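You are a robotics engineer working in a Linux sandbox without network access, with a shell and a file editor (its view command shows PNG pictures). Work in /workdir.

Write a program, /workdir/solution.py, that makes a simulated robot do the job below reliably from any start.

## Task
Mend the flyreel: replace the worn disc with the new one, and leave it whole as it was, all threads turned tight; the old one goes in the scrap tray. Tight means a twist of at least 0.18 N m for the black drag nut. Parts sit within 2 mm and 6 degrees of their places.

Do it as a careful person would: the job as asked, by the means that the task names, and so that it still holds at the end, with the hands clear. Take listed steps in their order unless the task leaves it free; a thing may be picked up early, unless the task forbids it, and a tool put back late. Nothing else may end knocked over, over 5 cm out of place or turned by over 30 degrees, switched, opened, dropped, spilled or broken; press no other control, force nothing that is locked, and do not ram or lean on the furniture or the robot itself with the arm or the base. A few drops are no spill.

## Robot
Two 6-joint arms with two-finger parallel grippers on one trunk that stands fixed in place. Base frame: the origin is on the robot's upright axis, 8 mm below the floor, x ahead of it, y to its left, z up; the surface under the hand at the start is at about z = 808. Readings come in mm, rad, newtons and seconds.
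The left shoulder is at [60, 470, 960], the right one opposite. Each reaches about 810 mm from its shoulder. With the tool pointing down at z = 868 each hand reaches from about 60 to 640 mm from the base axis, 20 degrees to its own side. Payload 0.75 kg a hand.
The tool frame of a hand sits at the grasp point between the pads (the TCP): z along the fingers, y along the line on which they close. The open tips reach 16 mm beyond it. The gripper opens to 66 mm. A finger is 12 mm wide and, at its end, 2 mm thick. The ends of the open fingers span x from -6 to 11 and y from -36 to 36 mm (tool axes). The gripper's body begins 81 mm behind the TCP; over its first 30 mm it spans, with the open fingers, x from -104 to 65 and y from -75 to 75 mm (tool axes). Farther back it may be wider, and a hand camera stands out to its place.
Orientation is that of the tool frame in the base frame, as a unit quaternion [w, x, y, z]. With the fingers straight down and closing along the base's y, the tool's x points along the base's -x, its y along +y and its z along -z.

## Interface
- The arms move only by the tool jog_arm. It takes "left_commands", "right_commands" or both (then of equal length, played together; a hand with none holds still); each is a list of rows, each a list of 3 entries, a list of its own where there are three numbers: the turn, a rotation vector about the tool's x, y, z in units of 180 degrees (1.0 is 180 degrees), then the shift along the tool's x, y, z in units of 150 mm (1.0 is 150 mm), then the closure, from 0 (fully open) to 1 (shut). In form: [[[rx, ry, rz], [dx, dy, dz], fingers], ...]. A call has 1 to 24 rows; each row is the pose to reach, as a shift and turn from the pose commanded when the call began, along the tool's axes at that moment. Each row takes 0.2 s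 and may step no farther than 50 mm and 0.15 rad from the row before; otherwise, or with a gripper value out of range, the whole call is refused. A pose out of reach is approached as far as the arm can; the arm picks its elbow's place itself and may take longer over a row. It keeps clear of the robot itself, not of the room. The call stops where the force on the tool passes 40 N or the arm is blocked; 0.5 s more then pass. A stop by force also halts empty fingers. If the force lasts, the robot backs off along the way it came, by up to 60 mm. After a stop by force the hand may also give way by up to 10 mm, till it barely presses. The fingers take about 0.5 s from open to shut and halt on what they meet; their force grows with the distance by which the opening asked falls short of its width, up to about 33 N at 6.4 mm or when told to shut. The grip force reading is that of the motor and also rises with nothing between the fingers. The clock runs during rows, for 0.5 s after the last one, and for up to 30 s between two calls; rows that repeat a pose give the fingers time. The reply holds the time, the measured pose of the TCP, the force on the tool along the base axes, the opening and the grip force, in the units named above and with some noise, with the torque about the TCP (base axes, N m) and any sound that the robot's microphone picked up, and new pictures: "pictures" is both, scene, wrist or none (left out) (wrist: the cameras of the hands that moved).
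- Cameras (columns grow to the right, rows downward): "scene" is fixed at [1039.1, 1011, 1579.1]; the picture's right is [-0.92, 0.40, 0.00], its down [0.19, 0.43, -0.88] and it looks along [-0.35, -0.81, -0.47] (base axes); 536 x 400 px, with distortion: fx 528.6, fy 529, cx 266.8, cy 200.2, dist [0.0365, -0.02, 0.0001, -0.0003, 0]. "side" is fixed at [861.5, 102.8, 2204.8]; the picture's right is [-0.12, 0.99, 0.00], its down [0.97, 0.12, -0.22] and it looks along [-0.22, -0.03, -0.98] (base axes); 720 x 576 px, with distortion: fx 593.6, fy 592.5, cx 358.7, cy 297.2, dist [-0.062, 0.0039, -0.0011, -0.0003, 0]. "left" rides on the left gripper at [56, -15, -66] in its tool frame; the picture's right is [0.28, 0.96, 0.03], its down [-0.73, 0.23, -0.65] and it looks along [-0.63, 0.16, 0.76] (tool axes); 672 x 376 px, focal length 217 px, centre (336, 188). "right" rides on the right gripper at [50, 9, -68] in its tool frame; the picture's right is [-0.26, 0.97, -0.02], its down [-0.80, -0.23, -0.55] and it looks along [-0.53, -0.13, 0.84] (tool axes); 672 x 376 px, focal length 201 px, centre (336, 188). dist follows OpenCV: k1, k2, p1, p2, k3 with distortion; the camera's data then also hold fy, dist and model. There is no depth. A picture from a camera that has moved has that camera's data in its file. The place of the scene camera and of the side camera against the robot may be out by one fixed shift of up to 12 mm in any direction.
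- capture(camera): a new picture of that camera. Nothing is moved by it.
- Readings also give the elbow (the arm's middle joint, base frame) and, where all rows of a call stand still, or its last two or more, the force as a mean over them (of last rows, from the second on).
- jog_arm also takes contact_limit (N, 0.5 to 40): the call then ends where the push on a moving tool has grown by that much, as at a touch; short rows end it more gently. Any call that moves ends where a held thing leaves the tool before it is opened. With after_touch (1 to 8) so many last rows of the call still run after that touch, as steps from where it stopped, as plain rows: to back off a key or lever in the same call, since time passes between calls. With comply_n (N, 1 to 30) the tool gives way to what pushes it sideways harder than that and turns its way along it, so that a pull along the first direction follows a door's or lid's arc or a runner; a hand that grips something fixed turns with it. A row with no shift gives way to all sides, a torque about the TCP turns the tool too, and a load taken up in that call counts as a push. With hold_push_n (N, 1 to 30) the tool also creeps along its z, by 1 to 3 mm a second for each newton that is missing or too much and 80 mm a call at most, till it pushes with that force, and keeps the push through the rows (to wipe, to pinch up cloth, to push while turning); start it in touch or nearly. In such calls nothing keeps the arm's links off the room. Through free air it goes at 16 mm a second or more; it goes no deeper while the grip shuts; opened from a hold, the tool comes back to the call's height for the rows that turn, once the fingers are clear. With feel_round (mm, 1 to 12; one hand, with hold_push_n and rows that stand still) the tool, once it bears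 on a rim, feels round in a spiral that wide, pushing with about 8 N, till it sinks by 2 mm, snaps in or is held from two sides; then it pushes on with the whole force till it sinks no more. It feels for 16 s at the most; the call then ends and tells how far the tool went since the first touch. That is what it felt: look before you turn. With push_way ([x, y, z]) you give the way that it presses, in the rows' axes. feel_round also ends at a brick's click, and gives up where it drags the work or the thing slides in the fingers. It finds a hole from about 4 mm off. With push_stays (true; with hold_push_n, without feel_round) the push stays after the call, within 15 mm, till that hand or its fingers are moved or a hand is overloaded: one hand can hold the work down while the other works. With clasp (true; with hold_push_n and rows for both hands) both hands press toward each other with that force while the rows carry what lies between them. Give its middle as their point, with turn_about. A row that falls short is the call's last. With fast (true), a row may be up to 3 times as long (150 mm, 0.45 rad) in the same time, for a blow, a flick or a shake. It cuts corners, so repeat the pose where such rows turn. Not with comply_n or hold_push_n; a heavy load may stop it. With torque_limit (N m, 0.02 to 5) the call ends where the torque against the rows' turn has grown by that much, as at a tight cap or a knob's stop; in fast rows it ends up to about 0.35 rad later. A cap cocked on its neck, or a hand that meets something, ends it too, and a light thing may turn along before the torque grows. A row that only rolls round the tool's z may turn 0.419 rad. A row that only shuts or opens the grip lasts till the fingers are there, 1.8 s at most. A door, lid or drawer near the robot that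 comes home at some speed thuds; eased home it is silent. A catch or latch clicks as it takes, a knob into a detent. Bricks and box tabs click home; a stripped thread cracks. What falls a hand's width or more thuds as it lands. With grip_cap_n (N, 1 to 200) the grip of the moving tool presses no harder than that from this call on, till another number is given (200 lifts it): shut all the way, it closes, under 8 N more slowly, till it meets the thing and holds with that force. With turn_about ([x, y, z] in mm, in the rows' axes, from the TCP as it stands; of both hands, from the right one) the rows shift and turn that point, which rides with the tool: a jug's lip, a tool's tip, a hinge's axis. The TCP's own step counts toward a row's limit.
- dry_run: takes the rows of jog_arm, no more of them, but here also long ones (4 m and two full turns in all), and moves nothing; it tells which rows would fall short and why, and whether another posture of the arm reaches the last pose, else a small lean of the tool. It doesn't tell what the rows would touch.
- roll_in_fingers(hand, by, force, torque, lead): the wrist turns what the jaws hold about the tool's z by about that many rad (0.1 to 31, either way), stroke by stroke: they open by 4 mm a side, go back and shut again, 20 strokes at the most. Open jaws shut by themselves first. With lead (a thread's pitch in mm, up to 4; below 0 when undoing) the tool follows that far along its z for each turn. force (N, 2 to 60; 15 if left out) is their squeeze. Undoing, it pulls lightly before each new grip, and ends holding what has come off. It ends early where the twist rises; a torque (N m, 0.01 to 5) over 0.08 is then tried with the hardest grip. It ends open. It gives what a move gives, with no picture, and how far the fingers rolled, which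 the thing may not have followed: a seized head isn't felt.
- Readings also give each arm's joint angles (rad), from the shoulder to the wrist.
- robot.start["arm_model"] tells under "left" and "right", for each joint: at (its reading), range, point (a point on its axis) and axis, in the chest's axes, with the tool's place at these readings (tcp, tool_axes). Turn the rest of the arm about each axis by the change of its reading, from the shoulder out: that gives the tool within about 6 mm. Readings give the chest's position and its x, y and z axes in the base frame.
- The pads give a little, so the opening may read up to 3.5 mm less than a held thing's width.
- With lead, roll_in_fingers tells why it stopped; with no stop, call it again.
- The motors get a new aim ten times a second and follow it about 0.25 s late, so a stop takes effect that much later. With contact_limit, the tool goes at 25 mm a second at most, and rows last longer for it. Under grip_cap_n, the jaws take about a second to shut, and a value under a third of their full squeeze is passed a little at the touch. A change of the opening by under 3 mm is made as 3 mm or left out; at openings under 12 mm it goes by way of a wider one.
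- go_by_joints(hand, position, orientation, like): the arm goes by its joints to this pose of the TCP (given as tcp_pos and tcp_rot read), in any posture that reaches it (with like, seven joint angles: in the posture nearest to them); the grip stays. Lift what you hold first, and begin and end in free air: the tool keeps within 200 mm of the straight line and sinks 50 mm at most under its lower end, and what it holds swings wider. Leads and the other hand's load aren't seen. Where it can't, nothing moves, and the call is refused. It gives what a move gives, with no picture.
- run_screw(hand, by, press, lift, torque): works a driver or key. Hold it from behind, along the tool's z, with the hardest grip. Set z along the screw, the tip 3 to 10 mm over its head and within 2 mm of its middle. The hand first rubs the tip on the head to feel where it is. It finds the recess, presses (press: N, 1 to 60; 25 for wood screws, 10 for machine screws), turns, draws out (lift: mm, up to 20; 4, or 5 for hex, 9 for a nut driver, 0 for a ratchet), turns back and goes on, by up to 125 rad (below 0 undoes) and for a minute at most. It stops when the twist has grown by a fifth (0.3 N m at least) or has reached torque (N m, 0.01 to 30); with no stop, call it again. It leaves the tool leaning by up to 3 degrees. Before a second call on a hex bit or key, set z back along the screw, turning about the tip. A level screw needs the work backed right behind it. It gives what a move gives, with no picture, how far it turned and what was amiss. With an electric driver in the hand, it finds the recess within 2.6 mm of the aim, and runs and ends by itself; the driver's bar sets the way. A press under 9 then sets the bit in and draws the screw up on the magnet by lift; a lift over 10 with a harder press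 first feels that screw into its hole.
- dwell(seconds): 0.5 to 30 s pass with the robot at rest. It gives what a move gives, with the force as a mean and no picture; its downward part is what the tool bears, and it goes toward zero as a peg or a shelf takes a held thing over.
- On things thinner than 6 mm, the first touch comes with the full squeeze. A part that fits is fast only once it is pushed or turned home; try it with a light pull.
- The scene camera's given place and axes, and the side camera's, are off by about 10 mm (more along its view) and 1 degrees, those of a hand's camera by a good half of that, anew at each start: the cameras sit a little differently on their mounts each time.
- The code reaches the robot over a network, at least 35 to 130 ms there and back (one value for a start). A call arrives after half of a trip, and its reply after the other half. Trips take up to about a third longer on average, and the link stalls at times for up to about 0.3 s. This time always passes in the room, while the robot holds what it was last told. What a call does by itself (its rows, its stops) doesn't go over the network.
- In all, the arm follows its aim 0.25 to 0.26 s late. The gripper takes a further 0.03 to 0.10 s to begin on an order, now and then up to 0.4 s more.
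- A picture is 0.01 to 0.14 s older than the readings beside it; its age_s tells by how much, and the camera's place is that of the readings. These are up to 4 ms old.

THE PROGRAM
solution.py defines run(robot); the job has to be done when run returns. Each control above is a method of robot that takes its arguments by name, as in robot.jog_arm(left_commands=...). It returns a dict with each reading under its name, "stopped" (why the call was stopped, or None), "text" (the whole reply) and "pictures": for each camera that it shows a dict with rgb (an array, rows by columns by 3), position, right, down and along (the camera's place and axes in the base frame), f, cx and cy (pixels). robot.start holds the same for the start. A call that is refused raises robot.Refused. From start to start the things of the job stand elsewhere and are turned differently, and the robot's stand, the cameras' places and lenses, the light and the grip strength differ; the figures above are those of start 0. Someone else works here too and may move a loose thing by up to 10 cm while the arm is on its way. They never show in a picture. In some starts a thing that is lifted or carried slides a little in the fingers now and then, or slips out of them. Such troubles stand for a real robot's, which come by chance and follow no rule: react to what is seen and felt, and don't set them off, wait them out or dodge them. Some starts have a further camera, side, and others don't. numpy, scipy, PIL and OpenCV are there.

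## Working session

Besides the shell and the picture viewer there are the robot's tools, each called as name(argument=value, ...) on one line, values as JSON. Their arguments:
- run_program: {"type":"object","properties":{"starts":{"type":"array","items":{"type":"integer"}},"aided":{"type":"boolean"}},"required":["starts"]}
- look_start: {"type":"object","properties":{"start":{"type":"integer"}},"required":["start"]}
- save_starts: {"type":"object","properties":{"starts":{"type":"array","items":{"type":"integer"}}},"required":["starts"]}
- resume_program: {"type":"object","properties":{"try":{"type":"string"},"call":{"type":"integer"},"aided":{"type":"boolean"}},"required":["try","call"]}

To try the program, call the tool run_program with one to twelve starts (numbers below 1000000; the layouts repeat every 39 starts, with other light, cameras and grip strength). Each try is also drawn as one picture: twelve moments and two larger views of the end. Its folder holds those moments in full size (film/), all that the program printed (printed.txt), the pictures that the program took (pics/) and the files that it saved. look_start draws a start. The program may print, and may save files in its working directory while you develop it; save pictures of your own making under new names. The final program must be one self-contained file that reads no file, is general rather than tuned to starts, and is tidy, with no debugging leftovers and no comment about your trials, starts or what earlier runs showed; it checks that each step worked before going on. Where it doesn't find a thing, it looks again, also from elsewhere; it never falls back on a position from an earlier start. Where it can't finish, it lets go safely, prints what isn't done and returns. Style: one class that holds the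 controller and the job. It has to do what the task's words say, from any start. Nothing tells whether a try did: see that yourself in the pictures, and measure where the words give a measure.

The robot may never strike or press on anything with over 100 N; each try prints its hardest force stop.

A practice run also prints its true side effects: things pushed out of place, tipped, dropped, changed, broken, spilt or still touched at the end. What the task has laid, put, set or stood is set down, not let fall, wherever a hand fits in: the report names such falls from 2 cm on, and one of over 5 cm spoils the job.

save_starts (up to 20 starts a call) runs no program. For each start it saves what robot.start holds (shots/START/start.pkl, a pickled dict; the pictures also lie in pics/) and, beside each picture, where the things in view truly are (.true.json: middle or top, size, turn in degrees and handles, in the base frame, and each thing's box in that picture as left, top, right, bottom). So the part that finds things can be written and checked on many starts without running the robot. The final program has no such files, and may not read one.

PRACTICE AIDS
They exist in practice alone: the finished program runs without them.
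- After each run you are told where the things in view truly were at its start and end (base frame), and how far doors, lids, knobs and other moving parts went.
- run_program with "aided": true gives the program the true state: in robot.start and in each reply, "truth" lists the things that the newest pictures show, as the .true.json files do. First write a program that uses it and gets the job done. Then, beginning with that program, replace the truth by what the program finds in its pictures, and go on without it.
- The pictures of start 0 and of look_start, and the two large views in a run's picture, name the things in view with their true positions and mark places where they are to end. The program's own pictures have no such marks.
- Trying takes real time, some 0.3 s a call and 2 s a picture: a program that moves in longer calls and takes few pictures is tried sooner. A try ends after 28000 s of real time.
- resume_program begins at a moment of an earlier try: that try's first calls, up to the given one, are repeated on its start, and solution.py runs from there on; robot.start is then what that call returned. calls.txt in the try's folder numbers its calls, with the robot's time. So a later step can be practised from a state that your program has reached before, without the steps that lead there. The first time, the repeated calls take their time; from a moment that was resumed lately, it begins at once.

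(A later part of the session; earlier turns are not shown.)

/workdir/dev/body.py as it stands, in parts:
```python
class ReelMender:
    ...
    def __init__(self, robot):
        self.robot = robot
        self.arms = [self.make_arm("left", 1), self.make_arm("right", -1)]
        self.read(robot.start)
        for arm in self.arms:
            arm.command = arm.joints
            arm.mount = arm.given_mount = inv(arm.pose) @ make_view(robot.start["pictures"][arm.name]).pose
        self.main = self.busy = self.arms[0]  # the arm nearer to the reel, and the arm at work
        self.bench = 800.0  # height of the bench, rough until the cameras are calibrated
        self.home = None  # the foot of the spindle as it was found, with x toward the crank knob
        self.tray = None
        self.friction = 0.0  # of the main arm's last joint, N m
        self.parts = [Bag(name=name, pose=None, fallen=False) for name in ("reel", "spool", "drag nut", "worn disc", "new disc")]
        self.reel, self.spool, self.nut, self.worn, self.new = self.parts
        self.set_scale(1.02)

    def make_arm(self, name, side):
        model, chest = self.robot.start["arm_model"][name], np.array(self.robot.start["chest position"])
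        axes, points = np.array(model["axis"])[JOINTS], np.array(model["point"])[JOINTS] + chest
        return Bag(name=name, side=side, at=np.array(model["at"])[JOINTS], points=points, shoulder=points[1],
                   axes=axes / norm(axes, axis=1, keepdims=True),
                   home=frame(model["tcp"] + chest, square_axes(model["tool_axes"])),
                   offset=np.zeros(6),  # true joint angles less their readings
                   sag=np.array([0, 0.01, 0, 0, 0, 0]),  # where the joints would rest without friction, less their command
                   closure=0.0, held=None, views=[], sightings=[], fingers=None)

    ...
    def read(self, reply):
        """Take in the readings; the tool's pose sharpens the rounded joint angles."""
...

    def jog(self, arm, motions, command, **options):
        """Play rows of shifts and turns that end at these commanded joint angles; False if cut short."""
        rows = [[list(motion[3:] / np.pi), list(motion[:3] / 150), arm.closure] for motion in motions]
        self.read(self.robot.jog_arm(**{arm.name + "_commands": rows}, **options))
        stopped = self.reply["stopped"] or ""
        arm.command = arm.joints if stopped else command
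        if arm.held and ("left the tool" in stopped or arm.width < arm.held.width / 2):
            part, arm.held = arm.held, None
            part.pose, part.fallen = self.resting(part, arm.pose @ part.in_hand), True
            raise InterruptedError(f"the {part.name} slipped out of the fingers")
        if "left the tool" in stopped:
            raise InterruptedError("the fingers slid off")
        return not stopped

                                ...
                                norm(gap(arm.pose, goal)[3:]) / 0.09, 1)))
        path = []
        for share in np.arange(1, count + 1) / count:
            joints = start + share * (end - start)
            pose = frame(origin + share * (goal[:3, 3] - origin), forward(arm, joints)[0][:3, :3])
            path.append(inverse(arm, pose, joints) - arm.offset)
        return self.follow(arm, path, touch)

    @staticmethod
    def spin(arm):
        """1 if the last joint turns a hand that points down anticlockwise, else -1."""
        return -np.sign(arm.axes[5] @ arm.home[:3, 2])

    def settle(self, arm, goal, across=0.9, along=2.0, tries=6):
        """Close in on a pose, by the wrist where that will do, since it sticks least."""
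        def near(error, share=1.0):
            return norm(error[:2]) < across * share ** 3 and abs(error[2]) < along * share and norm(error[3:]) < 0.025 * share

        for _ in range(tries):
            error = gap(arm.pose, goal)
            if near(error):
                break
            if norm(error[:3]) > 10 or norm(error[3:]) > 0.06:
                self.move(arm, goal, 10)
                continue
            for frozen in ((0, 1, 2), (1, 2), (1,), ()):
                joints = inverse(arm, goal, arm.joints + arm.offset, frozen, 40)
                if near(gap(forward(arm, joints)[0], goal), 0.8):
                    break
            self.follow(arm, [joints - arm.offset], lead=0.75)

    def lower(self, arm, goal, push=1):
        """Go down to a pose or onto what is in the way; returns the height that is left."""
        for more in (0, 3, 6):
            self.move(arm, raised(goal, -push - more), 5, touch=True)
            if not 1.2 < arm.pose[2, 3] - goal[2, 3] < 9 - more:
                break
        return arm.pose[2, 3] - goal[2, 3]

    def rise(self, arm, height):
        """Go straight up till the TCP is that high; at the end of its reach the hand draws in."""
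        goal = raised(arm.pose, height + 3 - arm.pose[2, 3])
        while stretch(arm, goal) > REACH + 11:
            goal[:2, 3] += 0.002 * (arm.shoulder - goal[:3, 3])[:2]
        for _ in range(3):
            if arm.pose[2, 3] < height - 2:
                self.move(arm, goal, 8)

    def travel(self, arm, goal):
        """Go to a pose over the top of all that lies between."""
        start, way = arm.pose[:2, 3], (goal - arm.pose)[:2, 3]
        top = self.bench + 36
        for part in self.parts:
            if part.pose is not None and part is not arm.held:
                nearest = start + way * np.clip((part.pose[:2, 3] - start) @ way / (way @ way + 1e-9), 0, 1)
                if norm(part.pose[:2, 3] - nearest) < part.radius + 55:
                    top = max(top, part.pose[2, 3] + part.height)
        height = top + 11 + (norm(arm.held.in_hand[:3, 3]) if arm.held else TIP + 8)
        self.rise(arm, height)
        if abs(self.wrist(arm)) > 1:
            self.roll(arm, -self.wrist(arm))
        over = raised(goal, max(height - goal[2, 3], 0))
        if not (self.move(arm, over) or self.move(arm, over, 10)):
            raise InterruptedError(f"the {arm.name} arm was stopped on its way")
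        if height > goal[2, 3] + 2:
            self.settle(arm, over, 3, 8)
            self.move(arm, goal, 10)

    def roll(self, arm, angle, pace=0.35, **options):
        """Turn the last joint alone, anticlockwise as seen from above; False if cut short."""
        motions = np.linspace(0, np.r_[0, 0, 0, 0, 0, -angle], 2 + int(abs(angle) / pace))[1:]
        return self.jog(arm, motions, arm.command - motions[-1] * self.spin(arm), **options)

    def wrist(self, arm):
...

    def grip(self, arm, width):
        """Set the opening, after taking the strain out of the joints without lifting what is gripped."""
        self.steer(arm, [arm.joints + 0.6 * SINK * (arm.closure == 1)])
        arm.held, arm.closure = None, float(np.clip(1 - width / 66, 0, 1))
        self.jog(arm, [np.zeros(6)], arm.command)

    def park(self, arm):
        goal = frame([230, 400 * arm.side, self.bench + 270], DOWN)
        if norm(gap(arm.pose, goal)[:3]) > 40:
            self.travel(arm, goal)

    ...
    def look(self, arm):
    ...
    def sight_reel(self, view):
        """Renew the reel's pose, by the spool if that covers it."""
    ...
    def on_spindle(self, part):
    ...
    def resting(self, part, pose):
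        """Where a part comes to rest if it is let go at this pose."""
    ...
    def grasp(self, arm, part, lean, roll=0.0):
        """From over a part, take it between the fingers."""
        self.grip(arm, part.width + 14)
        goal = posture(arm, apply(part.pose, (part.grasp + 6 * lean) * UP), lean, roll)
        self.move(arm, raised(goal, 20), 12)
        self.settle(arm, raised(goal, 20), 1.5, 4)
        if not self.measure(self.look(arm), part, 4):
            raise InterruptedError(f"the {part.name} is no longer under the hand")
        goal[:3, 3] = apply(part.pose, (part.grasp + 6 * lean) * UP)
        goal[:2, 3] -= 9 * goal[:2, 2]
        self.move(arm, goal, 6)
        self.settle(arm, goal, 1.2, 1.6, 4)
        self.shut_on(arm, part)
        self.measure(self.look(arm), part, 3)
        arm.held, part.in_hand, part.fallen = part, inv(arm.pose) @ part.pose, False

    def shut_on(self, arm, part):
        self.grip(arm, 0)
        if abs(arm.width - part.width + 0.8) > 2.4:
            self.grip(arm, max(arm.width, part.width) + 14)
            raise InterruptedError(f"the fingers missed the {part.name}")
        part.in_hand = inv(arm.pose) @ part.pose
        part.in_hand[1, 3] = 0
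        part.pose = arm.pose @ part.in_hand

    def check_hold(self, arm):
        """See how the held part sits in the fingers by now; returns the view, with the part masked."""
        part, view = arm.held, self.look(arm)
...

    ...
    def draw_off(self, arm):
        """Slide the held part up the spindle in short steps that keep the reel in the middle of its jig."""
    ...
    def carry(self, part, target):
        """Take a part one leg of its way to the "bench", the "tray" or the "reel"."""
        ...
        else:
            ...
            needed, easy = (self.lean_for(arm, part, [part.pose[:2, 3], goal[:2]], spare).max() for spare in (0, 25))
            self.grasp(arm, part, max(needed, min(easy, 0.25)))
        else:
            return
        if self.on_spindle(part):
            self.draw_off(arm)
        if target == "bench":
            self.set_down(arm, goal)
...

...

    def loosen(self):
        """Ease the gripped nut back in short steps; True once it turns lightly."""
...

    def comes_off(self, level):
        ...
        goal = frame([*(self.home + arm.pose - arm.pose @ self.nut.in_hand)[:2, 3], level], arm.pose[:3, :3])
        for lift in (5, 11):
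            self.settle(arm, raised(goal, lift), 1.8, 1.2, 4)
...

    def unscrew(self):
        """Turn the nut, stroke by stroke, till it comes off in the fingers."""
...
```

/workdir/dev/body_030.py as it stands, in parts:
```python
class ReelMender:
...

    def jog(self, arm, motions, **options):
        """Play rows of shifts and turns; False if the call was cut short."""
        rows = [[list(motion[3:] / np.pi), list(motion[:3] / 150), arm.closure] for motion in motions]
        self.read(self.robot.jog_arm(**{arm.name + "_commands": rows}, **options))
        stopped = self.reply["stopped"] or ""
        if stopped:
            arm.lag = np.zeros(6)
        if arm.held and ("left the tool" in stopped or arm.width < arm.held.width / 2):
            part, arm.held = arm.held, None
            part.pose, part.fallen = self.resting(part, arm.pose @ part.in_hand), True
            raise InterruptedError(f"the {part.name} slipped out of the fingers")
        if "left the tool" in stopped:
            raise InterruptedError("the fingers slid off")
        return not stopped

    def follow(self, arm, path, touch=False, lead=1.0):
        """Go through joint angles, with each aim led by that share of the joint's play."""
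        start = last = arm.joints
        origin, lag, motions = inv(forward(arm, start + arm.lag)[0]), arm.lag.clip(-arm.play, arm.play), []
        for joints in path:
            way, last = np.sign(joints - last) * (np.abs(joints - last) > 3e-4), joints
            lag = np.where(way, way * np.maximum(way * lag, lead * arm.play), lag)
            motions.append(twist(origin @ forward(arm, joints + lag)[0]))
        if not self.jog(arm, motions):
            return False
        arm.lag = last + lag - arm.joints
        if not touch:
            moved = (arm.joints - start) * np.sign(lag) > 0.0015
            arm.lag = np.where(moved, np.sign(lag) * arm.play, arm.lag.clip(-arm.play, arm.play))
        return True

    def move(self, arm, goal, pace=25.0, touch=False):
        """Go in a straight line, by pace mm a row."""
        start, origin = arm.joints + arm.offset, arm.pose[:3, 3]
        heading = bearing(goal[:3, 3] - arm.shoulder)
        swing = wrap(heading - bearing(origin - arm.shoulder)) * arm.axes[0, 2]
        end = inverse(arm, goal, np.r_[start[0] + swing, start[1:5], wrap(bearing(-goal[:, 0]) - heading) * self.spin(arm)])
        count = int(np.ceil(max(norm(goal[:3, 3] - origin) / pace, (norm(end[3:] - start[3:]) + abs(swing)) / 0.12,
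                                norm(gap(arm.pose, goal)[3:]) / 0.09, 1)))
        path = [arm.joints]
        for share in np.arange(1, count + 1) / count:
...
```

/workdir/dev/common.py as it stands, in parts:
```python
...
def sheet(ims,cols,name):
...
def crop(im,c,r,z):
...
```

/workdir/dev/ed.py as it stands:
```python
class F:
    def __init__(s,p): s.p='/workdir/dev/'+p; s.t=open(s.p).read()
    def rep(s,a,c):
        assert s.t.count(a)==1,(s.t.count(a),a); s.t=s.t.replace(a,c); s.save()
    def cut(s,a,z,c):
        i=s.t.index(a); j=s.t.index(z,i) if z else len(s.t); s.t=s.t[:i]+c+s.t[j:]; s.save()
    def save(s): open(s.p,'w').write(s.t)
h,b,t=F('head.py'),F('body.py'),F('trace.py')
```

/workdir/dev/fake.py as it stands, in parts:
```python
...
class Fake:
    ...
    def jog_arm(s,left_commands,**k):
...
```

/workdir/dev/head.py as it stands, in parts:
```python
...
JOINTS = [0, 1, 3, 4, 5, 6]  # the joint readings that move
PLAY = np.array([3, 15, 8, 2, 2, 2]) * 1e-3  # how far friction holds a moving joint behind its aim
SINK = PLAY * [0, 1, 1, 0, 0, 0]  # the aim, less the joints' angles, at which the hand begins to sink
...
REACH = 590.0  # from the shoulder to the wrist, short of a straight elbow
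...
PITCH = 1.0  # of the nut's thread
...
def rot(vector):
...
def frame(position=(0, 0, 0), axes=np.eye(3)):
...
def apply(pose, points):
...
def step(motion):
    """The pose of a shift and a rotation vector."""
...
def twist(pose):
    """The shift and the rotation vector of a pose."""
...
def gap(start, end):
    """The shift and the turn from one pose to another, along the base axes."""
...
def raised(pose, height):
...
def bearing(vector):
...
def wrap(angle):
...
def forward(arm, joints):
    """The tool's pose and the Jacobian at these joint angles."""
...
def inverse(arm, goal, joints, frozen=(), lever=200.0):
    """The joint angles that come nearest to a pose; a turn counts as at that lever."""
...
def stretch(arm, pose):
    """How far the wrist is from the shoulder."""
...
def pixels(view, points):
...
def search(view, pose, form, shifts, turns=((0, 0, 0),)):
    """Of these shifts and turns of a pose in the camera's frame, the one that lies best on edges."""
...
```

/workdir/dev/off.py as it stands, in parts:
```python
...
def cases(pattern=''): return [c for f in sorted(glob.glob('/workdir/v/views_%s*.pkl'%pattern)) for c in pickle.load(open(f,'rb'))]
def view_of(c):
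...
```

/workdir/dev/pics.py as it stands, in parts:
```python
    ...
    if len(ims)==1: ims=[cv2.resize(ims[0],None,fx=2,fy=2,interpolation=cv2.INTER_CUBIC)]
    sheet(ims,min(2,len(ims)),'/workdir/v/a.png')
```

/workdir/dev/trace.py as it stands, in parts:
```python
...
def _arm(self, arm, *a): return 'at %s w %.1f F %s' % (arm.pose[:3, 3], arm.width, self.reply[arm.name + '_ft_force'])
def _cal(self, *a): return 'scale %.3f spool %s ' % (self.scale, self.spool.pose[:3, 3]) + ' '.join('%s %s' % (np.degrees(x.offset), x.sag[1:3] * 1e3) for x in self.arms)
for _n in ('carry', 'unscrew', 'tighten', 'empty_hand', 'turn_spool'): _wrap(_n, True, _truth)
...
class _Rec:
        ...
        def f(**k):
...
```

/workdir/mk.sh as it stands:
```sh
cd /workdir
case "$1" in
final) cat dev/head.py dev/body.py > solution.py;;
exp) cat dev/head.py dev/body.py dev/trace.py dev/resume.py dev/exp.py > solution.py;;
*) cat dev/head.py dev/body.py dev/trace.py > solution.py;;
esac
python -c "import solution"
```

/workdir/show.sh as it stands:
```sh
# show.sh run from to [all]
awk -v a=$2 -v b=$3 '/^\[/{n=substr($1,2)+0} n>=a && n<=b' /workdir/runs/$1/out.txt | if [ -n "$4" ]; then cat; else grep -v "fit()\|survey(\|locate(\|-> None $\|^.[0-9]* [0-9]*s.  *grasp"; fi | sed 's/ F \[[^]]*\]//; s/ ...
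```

```bash
cd /workdir; sh show.sh 032_start38 615 640 all | cut -c1-120; python dev/calls.py 032_start38 right 624 640 | cut -c1-200; grep -h "grasp(.*in hand" runs/032*/out.txt | sed 's/.*grasp(//; s/-> None//' | sort -k2,2 | awk '{printf "%s%s", $0, (NR%2?"  |  ":"\n")}'
```

```text
[615 655s] carry(drag nut, reel)
[617] fit() -> share 0.97 seen 0.99 [417.4 -12.1 824.2] tilt 0.1 
[617] sight_reel(.) -> None [-0.3 -1.2 -0.4] tcp 916.8 tilt 0.1
[617 656s] locate(right, drag nut)
[621] fit() -> share 1.00 seen 1.00 [311.3 7.5 810.4] tilt 0.0 
[621 659s] grasp(right, drag nut, 0.00)
[631] fit() -> share 1.00 seen 1.00 [310.9 7.2 810.4] tilt 0.0 
[639] fit() -> share 0.77 seen 0.45 [313.7 6. 810.3] tilt 0.0 
[639] grasp(right, drag nut, 0.00) -> None w 24.4 in hand [-4.8 0.4 15. ]
[639 673s] thread_on(right)
624 jog_arm 3 [ 0.7  6.1 40.1] 0.39 [310.9, 5.5, 850.3] lean [ 1.9 -0.7] q [1.1, 0.759, 1.105, -0.037, 1.274, -0.01] F [1.2, 2.0, 3.8] Tz 0.04 w 40.0
625 jog_arm 1 [-3.9 -2.  -9.7] 0.39 [311.0, 7.8, 849.3] lean [1.8 0.2] q [1.096, 0.759, 1.108, -0.026, 1.258, -0.017] F [3.4, 6.6, -0.9] Tz 0.0 w 40.0
626 jog_arm 1 [-0.   0.8  0.9] 0.39 [311.2, 7.2, 847.2] lean [1.9 0.2] q [1.096, 0.759, 1.115, -0.028, 1.25, -0.016] F [6.2, 11.7, -0.8] Tz -0.04 w 40.0
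627 jog_arm 1 [-1.2 -0.1 -3.3] 0.39 [310.5, 6.9, 847.4] lean [ 1.8 -0.1] q [1.098, 0.759, 1.115, -0.031, 1.255, -0.012] F [-0.7, -1.7, -2.7] Tz 0.01 w 40.0
628 jog_arm 1 [ 0.1 -0.   0. ] 0.39 [310.3, 7.0, 847.5] lean [ 2.  -0.2] q [1.1, 0.759, 1.115, -0.033, 1.255, -0.01] F [0.2, -0.5, -2.6] Tz 0.01 w 40.0
629 jog_arm 1 [ 0.   0.6 -0. ] 0.39 [310.3, 7.0, 847.5] lean [ 2.  -0.2] q [1.1, 0.759, 1.115, -0.033, 1.255, -0.01] F [-0.5, -0.4, -2.4] Tz -0.01 w 40.0
630 jog_arm 1 [0. 0. 0.] 0.39 [310.3, 7.0, 847.5] lean [ 2.  -0.2] q [1.1, 0.759, 1.115, -0.033, 1.255, -0.01] F [0.5, -1.0, -2.8] Tz 0.01 w 40.0
632 jog_arm 3 [ 1.9  1.5 27.6] 0.39 [311.7, 10.2, 833.9] lean [2.2 0.2] q [1.1, 0.784, 1.115, -0.035, 1.223, -0.007] F [-1.9, -1.1, 3.0] Tz 0.02 w 40.0
633 jog_arm 1 [ 2.6 -0.5 -3.8] 0.39 [309.9, 6.8, 829.9] lean [ 1.9 -0.4] q [1.101, 0.784, 1.129, -0.035, 1.22, -0.007] F [4.4, 7.7, 1.6] Tz 0.0 w 40.0
634 jog_arm 1 [-1.9 -1.3 -0.8] 0.39 [310.0, 7.9, 828.4] lean [2. 0.] q [1.101, 0.784, 1.134, -0.033, 1.208, -0.007] F [3.1, 7.7, -0.9] Tz -0.01 w 40.0
635 jog_arm 1 [-1.3  1.2 -2.7] 0.39 [310.0, 7.9, 828.4] lean [2. 0.] q [1.101, 0.784, 1.134, -0.033, 1.208, -0.009] F [0.9, 2.8, -2.0] Tz 0.02 w 40.0
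636 jog_arm 1 [ 0.  0. -0.] 0.39 [310.0, 7.9, 828.4] lean [2. 0.] q [1.101, 0.784, 1.134, -0.033, 1.208, -0.009] F [0.7, 3.4, -3.0] Tz 0.06 w 40.0
637 jog_arm 1 [ 2.9 -2.8  4.2] 0.39 [309.0, 4.8, 824.5] lean [ 1.7 -0.4] q [1.1, 0.784, 1.148, -0.033, 1.203, -0.009] F [5.7, 13.6, -2.3] Tz -0.05 w 40.0
638 jog_arm 1 [0. 0. 0.] 1.00 [310.2, 4.1, 824.7] lean [ 1.9 -0.4] q [1.098, 0.784, 1.148, -0.035, 1.203, -0.009] F [6.2, 11.5, 0.0] Tz -0.04 w 24.4
640 jog_arm 10 [ -1.2  -4.4 -83.6] 1.00 [310.0, 2.0, 899.9] lean [ 2.1 -0.7] q [1.098, 0.696, 1.051, -0.04, 1.391, -0.007] F [1.5, 1.9, -6.3] Tz 0.02 w 24.4
left, drag nut, 0.00)  w 24.6 in hand [-0.5  0.  19.8]  |  left, drag nut, 0.00)  w 24.8 in hand [ 1.4  0.1 20.2]
left, drag nut, 0.00)  w 25.8 in hand [ 1.5  0.2 24.3]  |  left, drag nut, 0.00)  w 26.1 in hand [-0.2  0.3 22. ]
left, drag nut, 0.00)  w 26.4 in hand [-0.6 -0.1 20.5]  |  left, drag nut, 0.00)  w 26.8 in hand [-1.   0.  21.8]
left, drag nut, 0.04)  w 25.4 in hand [-0.6 -0.  22.1]  |  right, drag nut, 0.00)  w 24.4 in hand [-4.8  0.4 15. ]
right, drag nut, 0.00)  w 25.4 in hand [ 0.3 -0.4 21.5]  |  right, drag nut, 0.00)  w 26.4 in hand [ 2.1  0.1 22.4]
right, drag nut, 0.01)  w 26.0 in hand [-0.5 -0.3 21.8]  |  left, new disc, 0.00)  w 20.5 in hand [-0.7  0.1 21.8]
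left, new disc, 0.25)  w 19.2 in hand [ 1.3 -0.1 20.8]  |  right, new disc, 0.00)  w 19.5 in hand [-1.3  0.1 24.9]
right, new disc, 0.15)  w 19.8 in hand [-1.8  0.3 27.7]  |  right, new disc, 0.18)  w 19.6 in hand [ 1.4  0.1 20.7]
right, new disc, 0.19)  w 20.0 in hand [ 0.1  0.1 26.8]  |  right, new disc, 0.22)  w 19.8 in hand [ 2.4  0.3 23.7]
right, new disc, 0.23)  w 18.9 in hand [ 2.5 -0.4 21.8]  |  right, new disc, 0.25)  w 19.8 in hand [ 3.5 -0.3 22.5]
right, new disc, 0.25)  w 20.1 in hand [ 2.4 -0.1 23.6]  |  right, new disc, 0.25)  w 20.5 in hand [ 3.1 -0.3 21.8]
right, new disc, 0.26)  w 19.0 in hand [-0.9  0.1 25.2]  |  left, spool, 0.00)  w 28.9 in hand [-1.4  0.3 43.8]
left, spool, 0.00)  w 28.9 in hand [-2.   0.3 44.2]  |  left, spool, 0.00)  w 30.7 in hand [ 1.2  0.1 47.2]
left, spool, 0.00)  w 30.7 in hand [-1.1  0.2 45.6]  |  left, spool, 0.05)  w 29.6 in hand [ 2.9 -0.3 45.9]
left, spool, 0.07)  w 29.6 in hand [ 2.4  0.1 43.8]  |  left, spool, 0.07)  w 30.6 in hand [ 1.7  0.1 45.5]
left, spool, 0.07)  w 30.6 in hand [ 2.7  0.3 47.5]  |  left, spool, 0.08)  w 30.6 in hand [ 1.5 -0.1 44.5]
left, spool, 0.15)  w 30.1 in hand [ 3.8  0.2 45.9]  |  left, spool, 0.16)  w 29.8 in hand [ 5.7 -0.1 45.8]
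left, spool, 0.18)  w 28.6 in hand [ 5.4  0.3 44. ]  |  left, spool, 0.18)  w 28.6 in hand [ 5.6 -0.4 43.3]
left, spool, 0.25)  w 29.4 in hand [ 7.6  0.3 47.6]  |  left, spool, 0.25)  w 29.4 in hand [ 9.   0.4 44.6]
right, spool, 0.02)  w 29.0 in hand [ 1.   0.2 45.4]  |  right, spool, 0.04)  w 29.4 in hand [ 0.7  0.3 44.4]
right, spool, 0.18)  w 30.7 in hand [ 5.4  0.7 46.8]  |  right, spool, 0.19)  w 30.7 in hand [ 4.8  0.1 44.9]
right, spool, 0.21)  w 29.2 in hand [ 6.9  0.2 44.9]  |  right, spool, 0.22)  w 29.2 in hand [ 8.3  0.4 45.2]
right, spool, 0.22)  w 30.6 in hand [ 8.5  0.2 47.5]  |  right, spool, 0.23)  w 30.6 in hand [ 7.6  0.  45.7]
left, worn disc, 0.00)  w 19.2 in hand [-1.3 -0.2 21.3]  |  left, worn disc, 0.00)  w 20.5 in hand [-1.1 -0.1 20.1]
left, worn disc, 0.02)  w 19.7 in hand [-1.7  0.  21. ]  |  left, worn disc, 0.04)  w 20.1 in hand [-1.2  0.1 20.6]
left, worn disc, 0.11)  w 20.1 in hand [ 0.9 -0.2 23.7]  |  left, worn disc, 0.15)  w 19.1 in hand [ 1.   0.1 21. ]
left, worn disc, 0.21)  w 19.8 in hand [ 3.1  0.2 22.3]  |  left, worn disc, 0.25)  w 19.5 in hand [ 4.9  0.1 26.5]
left, worn disc, 0.25)  w 19.6 in hand [ 2.1  0.2 22.5]  |  left, worn disc, 0.25)  w 20.0 in hand [ 3.6  0.2 24.6]
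left, worn disc, 0.25)  w 20.1 in hand [ 2.5  0.  23.9]  |  
```

```bash
cd /workdir; cat > dev/yaws.py <<'E'
import re,glob,sys
for d in sorted(glob.glob('/workdir/runs/%s*'%sys.argv[1])):
    L=open(d+'/out.txt').read().split('\n'); o=[]
    for a,b in zip(L,L[1:]):
        if 'TRUE' in a and re.search('unscrew|turn_spool|tighten|carry.drag nut, reel',b):
            s=re.search(r'spool \S+ y(\S+)',a); f=re.search(r'frame \S+ y(\S+)',a)
            o.append('%s %s/%s'%(b.split()[1][:5],s and s[1],f and (int(f[1]))%360-180))
    print(d[-12:],*o)
E
python dev/yaws.py 032; python dev/yaws.py 030
```

```text
/032_start11 unscr 4/4 turn_ 4/4 carry 3/4 tight 1/2
/032_start14 unscr 15/16
/032_start15 unscr -1/-1 turn_ -3/2 carry -3/3 tight -8/-2
/032_start16 unscr 4/4 turn_ 6/4 carry 6/4 carry 8/6 tight 8/6
/032_start18 unscr 8/7 turn_ 6/5 carry 5/5 tight 7/7
/032_start19 unscr 7/6 turn_ 6/3 carry 7/3 tight 8/5
/032_start24 unscr 9/9 turn_ 8/7 carry 10/9 tight 9/8
/032_start30 unscr 3/3 turn_ 2/4 carry 2/4 tight 0/1
/032_start33 unscr -8/-8 turn_ -8/-10 carry -6/-8 tight -8/-10
/032_start38 unscr -6/-5 turn_ -6/-3 carry -6/-3 tight -50/-58
s/032_start7 unscr -3/-4 turn_ -1/-3 carry -1/-3 tight 0/-3
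s/032_start9 unscr 3/3 turn_ 3/2 carry 3/2 tight 4/3
/030_start10 unscr 4/4 turn_ 5/3 carry 6/4 tight 3/2
/030_start11 unscr 5/5 turn_ 4/4 carry 4/3 tight -123/-123
/030_start12 unscr -5/-6 turn_ -6/-10 carry -6/-10 carry -7/-10 tight 5/2
/030_start13 unscr -5/-5 turn_ -5/-6 carry -5/-6 carry -5/-5 tight -11/-8
/030_start14 unscr 73/73 turn_ 10/67 carry 12/68
s/030_start2 unscr 3/3 turn_ 3/2 carry 3/2 tight 1/1
s/030_start4 unscr -1/-1 turn_ -3/2 carry -3/0 tight -6/-2
s/030_start5 unscr 5/4 turn_ 4/4 carry 1/3 tight -1/2
s/030_start6 unscr -1/-1 turn_ -2/1 carry -5/-2 tight -8/-4
s/030_start7 unscr -3/-3 turn_ -3/-4 carry -1/-3
s/030_start8 unscr -6/-6 turn_ -7/-7 carry -7/-7 carry -7/-7 tight -7/-7
s/030_start9 unscr 3/3 up: 5/3
```

```bash
cd /workdir/dev; python - <<'E'
from ed import *
h.rep('PLAY = np.array([3, 15, 8, 2, 2, 2])','PLAY = np.array([2.5, 14, 7, 2, 2, 2])')
b.rep('''            arm.command = arm.joints
''','''            arm.command = arm.pose
''')
b.rep('''                   sag=np.array([0, 0.01, 0, 0, 0, 0]),  # where the joints would rest without friction, less their command
''','''                   sag=np.array([0, 0, -2.5, 0.005 * side, 0.004, 0]),  # from the commanded pose to the middle of the play
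''')
b.cut('''    def jog(''','''    @staticmethod
    def spin''','''    def jog(self, arm, motions, **options):
        """Play rows of shifts and turns; False if the call was cut short."""
        rows = [[list(motion[3:] / np.pi), list(motion[:3] / 150), arm.closure] for motion in motions]
        self.read(self.robot.jog_arm(**{arm.name + "_commands": rows}, **options))
        stopped = self.reply["stopped"] or ""
        arm.command = forward(arm, arm.joints)[0] if stopped else arm.command @ step(motions[-1])
        if arm.held and ("left the tool" in stopped or arm.width < arm.held.width / 2):
            part, arm.held = arm.held, None
            part.pose, part.fallen = self.resting(part, arm.pose @ part.in_hand), True
            raise InterruptedError(f"the {part.name} slipped out of the fingers")
        if "left the tool" in stopped:
            raise InterruptedError("the fingers slid off")
        return not stopped

    def steer(self, arm, aims, touch=False):
        """Give the joints one aim after another; in free air, learn how the arm sags. False if cut short."""
        poses, expected = [arm.command], arm.joints
        for aim in aims:
            expected, last, pose = expected.clip(aim - PLAY, aim + PLAY), poses[-1], forward(arm, aim)[0]
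            row = twist(inv(last) @ frame(pose[:3, 3] - arm.sag[:3], rot(-arm.sag[3:]) @ pose[:3, :3]))
            count = 1 + int(max(norm(row[:3]) / 45, norm(row[3:]) / 0.14))
            poses += [last @ step(row * (k + 1) / count) for k in range(count)]
        for k in range(1, len(poses), 24):
            if not self.jog(arm, [twist(inv(arm.command) @ pose) for pose in poses[k:k + 24]]):
                return False
        if not touch:
            surprise = (arm.joints - expected).clip(-0.02, 0.02)
            arm.sag += forward(arm, arm.joints)[1] @ (surprise * [0.4, 0.17, 0.17, 0.5, 0.3, 0.5])
        return True

    def follow(self, arm, path, touch=False, lead=1.0):
        """Go through joint angles, each aim led by that share of the joint's play, or downward for a touch."""
        last, lag, aims = arm.joints, np.zeros(6), []
        for joints in path:
            last, lag = joints, np.where(np.abs(joints - last) > 3e-4, np.sign(joints - last) * lead * PLAY, lag)
            aims.append(joints + np.where(touch * SINK, SINK, lag))
        return self.steer(arm, aims, touch)

    def move(self, arm, goal, pace=25.0, touch=False):
        """Go in a straight line, by pace mm a row; a goal beyond the arm's reach is drawn in."""
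        start, origin = arm.joints + arm.offset, arm.pose[:3, 3]
        while stretch(arm, goal) > REACH + 13:
            goal = frame((arm.shoulder - goal[:3, 3]) * [0.002, 0.002, 0]) @ goal
        heading = bearing(goal[:3, 3] - arm.shoulder)
        swing = wrap(heading - bearing(origin - arm.shoulder)) * arm.axes[0, 2]
        end = inverse(arm, goal, np.r_[start[0] + swing, start[1:5], wrap(bearing(-goal[:, 0]) - heading) * self.spin(arm)])
        count = 1 + int(max(norm(goal[:3, 3] - origin) / pace, (norm(end[3:] - start[3:]) + abs(swing)) / 0.12,
                            norm(gap(arm.pose, goal)[3:]) / 0.09))
        path = []
        for share in np.arange(1, count + 1) / count:
            joints = start + share * (end - start)
            pose = frame(origin + share * (goal[:3, 3] - origin), forward(arm, joints)[0][:3, :3])
            path.append(inverse(arm, pose, joints) - arm.offset)
        return self.follow(arm, path, touch)

''')
b.cut('''    def settle(''','''    def lower(''','''    def settle(self, arm, goal, across=0.9, along=2.0):
        """Close in on a pose, by the wrist where that will do, since it sticks least; the bounds widen as it goes."""
        def near(pose, share):
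            error = gap(pose, goal) / share
            return norm(error[:2]) < across and abs(error[2]) < along and norm(error[3:]) < 0.028

        for share in np.linspace(0.85, 1.8, 9):
            if near(arm.pose, share):
                break
            if norm(gap(arm.pose, goal) / np.repeat([12, 0.07], 3)) > 1:
                self.move(arm, goal, 10)
                continue
            for frozen in ((0, 1, 2), (1, 2), (1,), ()):
                joints = inverse(arm, goal, arm.joints + arm.offset, frozen, 40)
                if near(forward(arm, joints)[0], 0.7 * share):
                    break
            self.follow(arm, [joints - arm.offset], lead=0.8)

''')
b.cut('''    def rise(''','''    def travel(''','''    def rise(self, arm, height):
        """Go straight up till the TCP is that high."""
        goal = raised(arm.pose, height + 3 - arm.pose[2, 3])
        for _ in range(3):
            if arm.pose[2, 3] < height - 2:
                self.move(arm, goal, 8)

''')
b.rep('''        motions = np.linspace(0, np.r_[0, 0, 0, 0, 0, -angle], 2 + int(abs(angle) / pace))[1:]
        return self.jog(arm, motions, arm.command - motions[-1] * self.spin(arm), **options)
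''','''        return self.jog(arm, np.linspace(0, np.r_[0, 0, 0, 0, 0, -angle], 2 + int(abs(angle) / pace))[1:], **options)
''')
b.cut('''    def grip(''','''    def park(''','''    def grip(self, arm, width):
        """Set the opening; before letting go, take the strain out of the joints without lifting."""
        if arm.closure == 1:
            self.steer(arm, [arm.joints + SINK / 2], touch=True)
        arm.held, arm.closure = None, float(np.clip(1 - width / 66, 0, 1))
        self.jog(arm, [np.zeros(6)])

''')
b.rep('''        self.settle(arm, goal, 1.2, 1.6, 4)
        self.shut_on(arm, part)
''','''        self.shut_on(arm, part, goal)
''')
b.cut('''    def shut_on(''','''    def check_hold(''','''    def shut_on(self, arm, part, goal):
        """Bring the open fingers to rest at a pose round a part, and shut them on it."""
        for _ in range(7):
            self.settle(arm, goal, 1.2, 1.7)
            self.steer(arm, [arm.joints])
            if norm(gap(arm.pose, goal)[:3] / [2.6, 2.6, 3.4]) > 1:
                continue
            self.grip(arm, 0)
            if abs(arm.width - part.width + 0.8) < 2.4 and abs(gap(arm.pose, goal)[2]) < 6:
                part.in_hand = inv(arm.pose) @ part.pose
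                part.in_hand[1, 3] = 0
                part.pose = arm.pose @ part.in_hand
                return
            empty = arm.width < part.width / 2
            self.grip(arm, max(arm.width, part.width) + 14)
            if empty:
                break
        raise InterruptedError(f"the fingers missed the {part.name}")

''')
b.cut('''        for _ in range(3):
            self.settle(arm, raised(goal, 1), 1.3, 2.5)''','''    def loosen(''','''        self.shut_on(arm, self.nut, goal)
        self.move(arm, raised(goal, arm.pose[2, 3] - place[2] - 4), touch=True)
        return height

''')
b.cut('''        for lift in (5, 11):''','''    def unscrew(''','''        for lift in (6, 13, 17, 21):
            self.settle(arm, raised(goal, lift), 2, 2)
            self.sight_reel(self.look(arm))
            lifted = arm.pose[2, 3] - level - PITCH
            if self.reel.pose[2, 3] - floor > max(0.4 * lifted, 1.2):
                break
            if lifted > 10:
                return True
        self.lower(arm, raised(goal, PITCH))
        return False

''')
b.rep('''            self.grasp(arm, part, max(needed, min(easy, 0.25)))
        else:
            return
        if self.on_spindle(part):
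            self.draw_off(arm)
''','''            self.grasp(arm, part, max(needed, min(easy, 0.25)))
            if self.on_spindle(part):
                self.draw_off(arm)
        else:
            return
''')
t.rep("x.sag[1:3] * 1e3","x.sag * [1, 1, 1, 1e3, 1e3, 1e3]")
E
cd ..; sh mk.sh; python dev/fake.py dev/body.py; cd dev; python - <<'E'
from off import *
ims=[]
for s in (2,4,10,12,13,8):
    c=[c for c in cases('030_start%d.'%s[0:0] if 0 else '030_start%d'%s) if c['name']=='spool'] if 0 else None
C=cases('030'); print(C[0].keys()); print([ (k,v) for k,v in C[20].items() if k not in('png',) and np.size(v) if not isinstance(v,tuple)][:3] if 0 else [k for k in C[20]])
E
```

```text
q3 0.89 mean [ 1.  -1.7  0.6 -0.4  0.9 -1.   1.7 -1.5  0.6  0.2  1.2  1.5] 
   p95 [2.1 4.2 1.2 1.8 2.1 4.5 3.3 6.1 1.2 1.9 3.  3. ]
q3 0.52 mean [ 1.2 -0.8  0.7 -0.   1.2 -1.2  1.8 -3.7  0.7  0.3  2.4  2.7] 
   p95 [ 2.4  5.3  1.4  2.7  2.6  6.9  3.4 10.8  1.2  2.4  7.   5. ]
dict_keys(['run', 'n', 'name', 'args', 'pose', 'share', 'caller', 'png', 'cam', 'mount', 'width', 'scale', 'home'])
['run', 'n', 'name', 'args', 'pose', 'share', 'caller', 'png', 'cam', 'mount', 'width', 'scale', 'home']
```

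```bash
cd /workdir/dev; cat > ft.py <<'E'
from off import *
C=cases('030'); ims=[]; seen={}
for c in C:
    if c['name']=='spool' and c['width']>60 and c['caller']=='measure' and norm((c['pose']-c['home'])[:2,3])<6 and c['share']>.5: seen[c['run']]=c
for r,c in list(seen.items())[:12]:
    v=view_of(c); P=inv(v.pose)@c['home']; px=pixels(v,apply(P,c['scale']*np.array([55,0,27.])))
    im=crop(v.rgb,px,50,3); cv2.putText(im,r[4:],(3,14),0,.5,(255,255,0)); ims.append(im)
sheet(ims,4,'/workdir/v/a.png')
E
python ft.py
```

```text
(no output)
```

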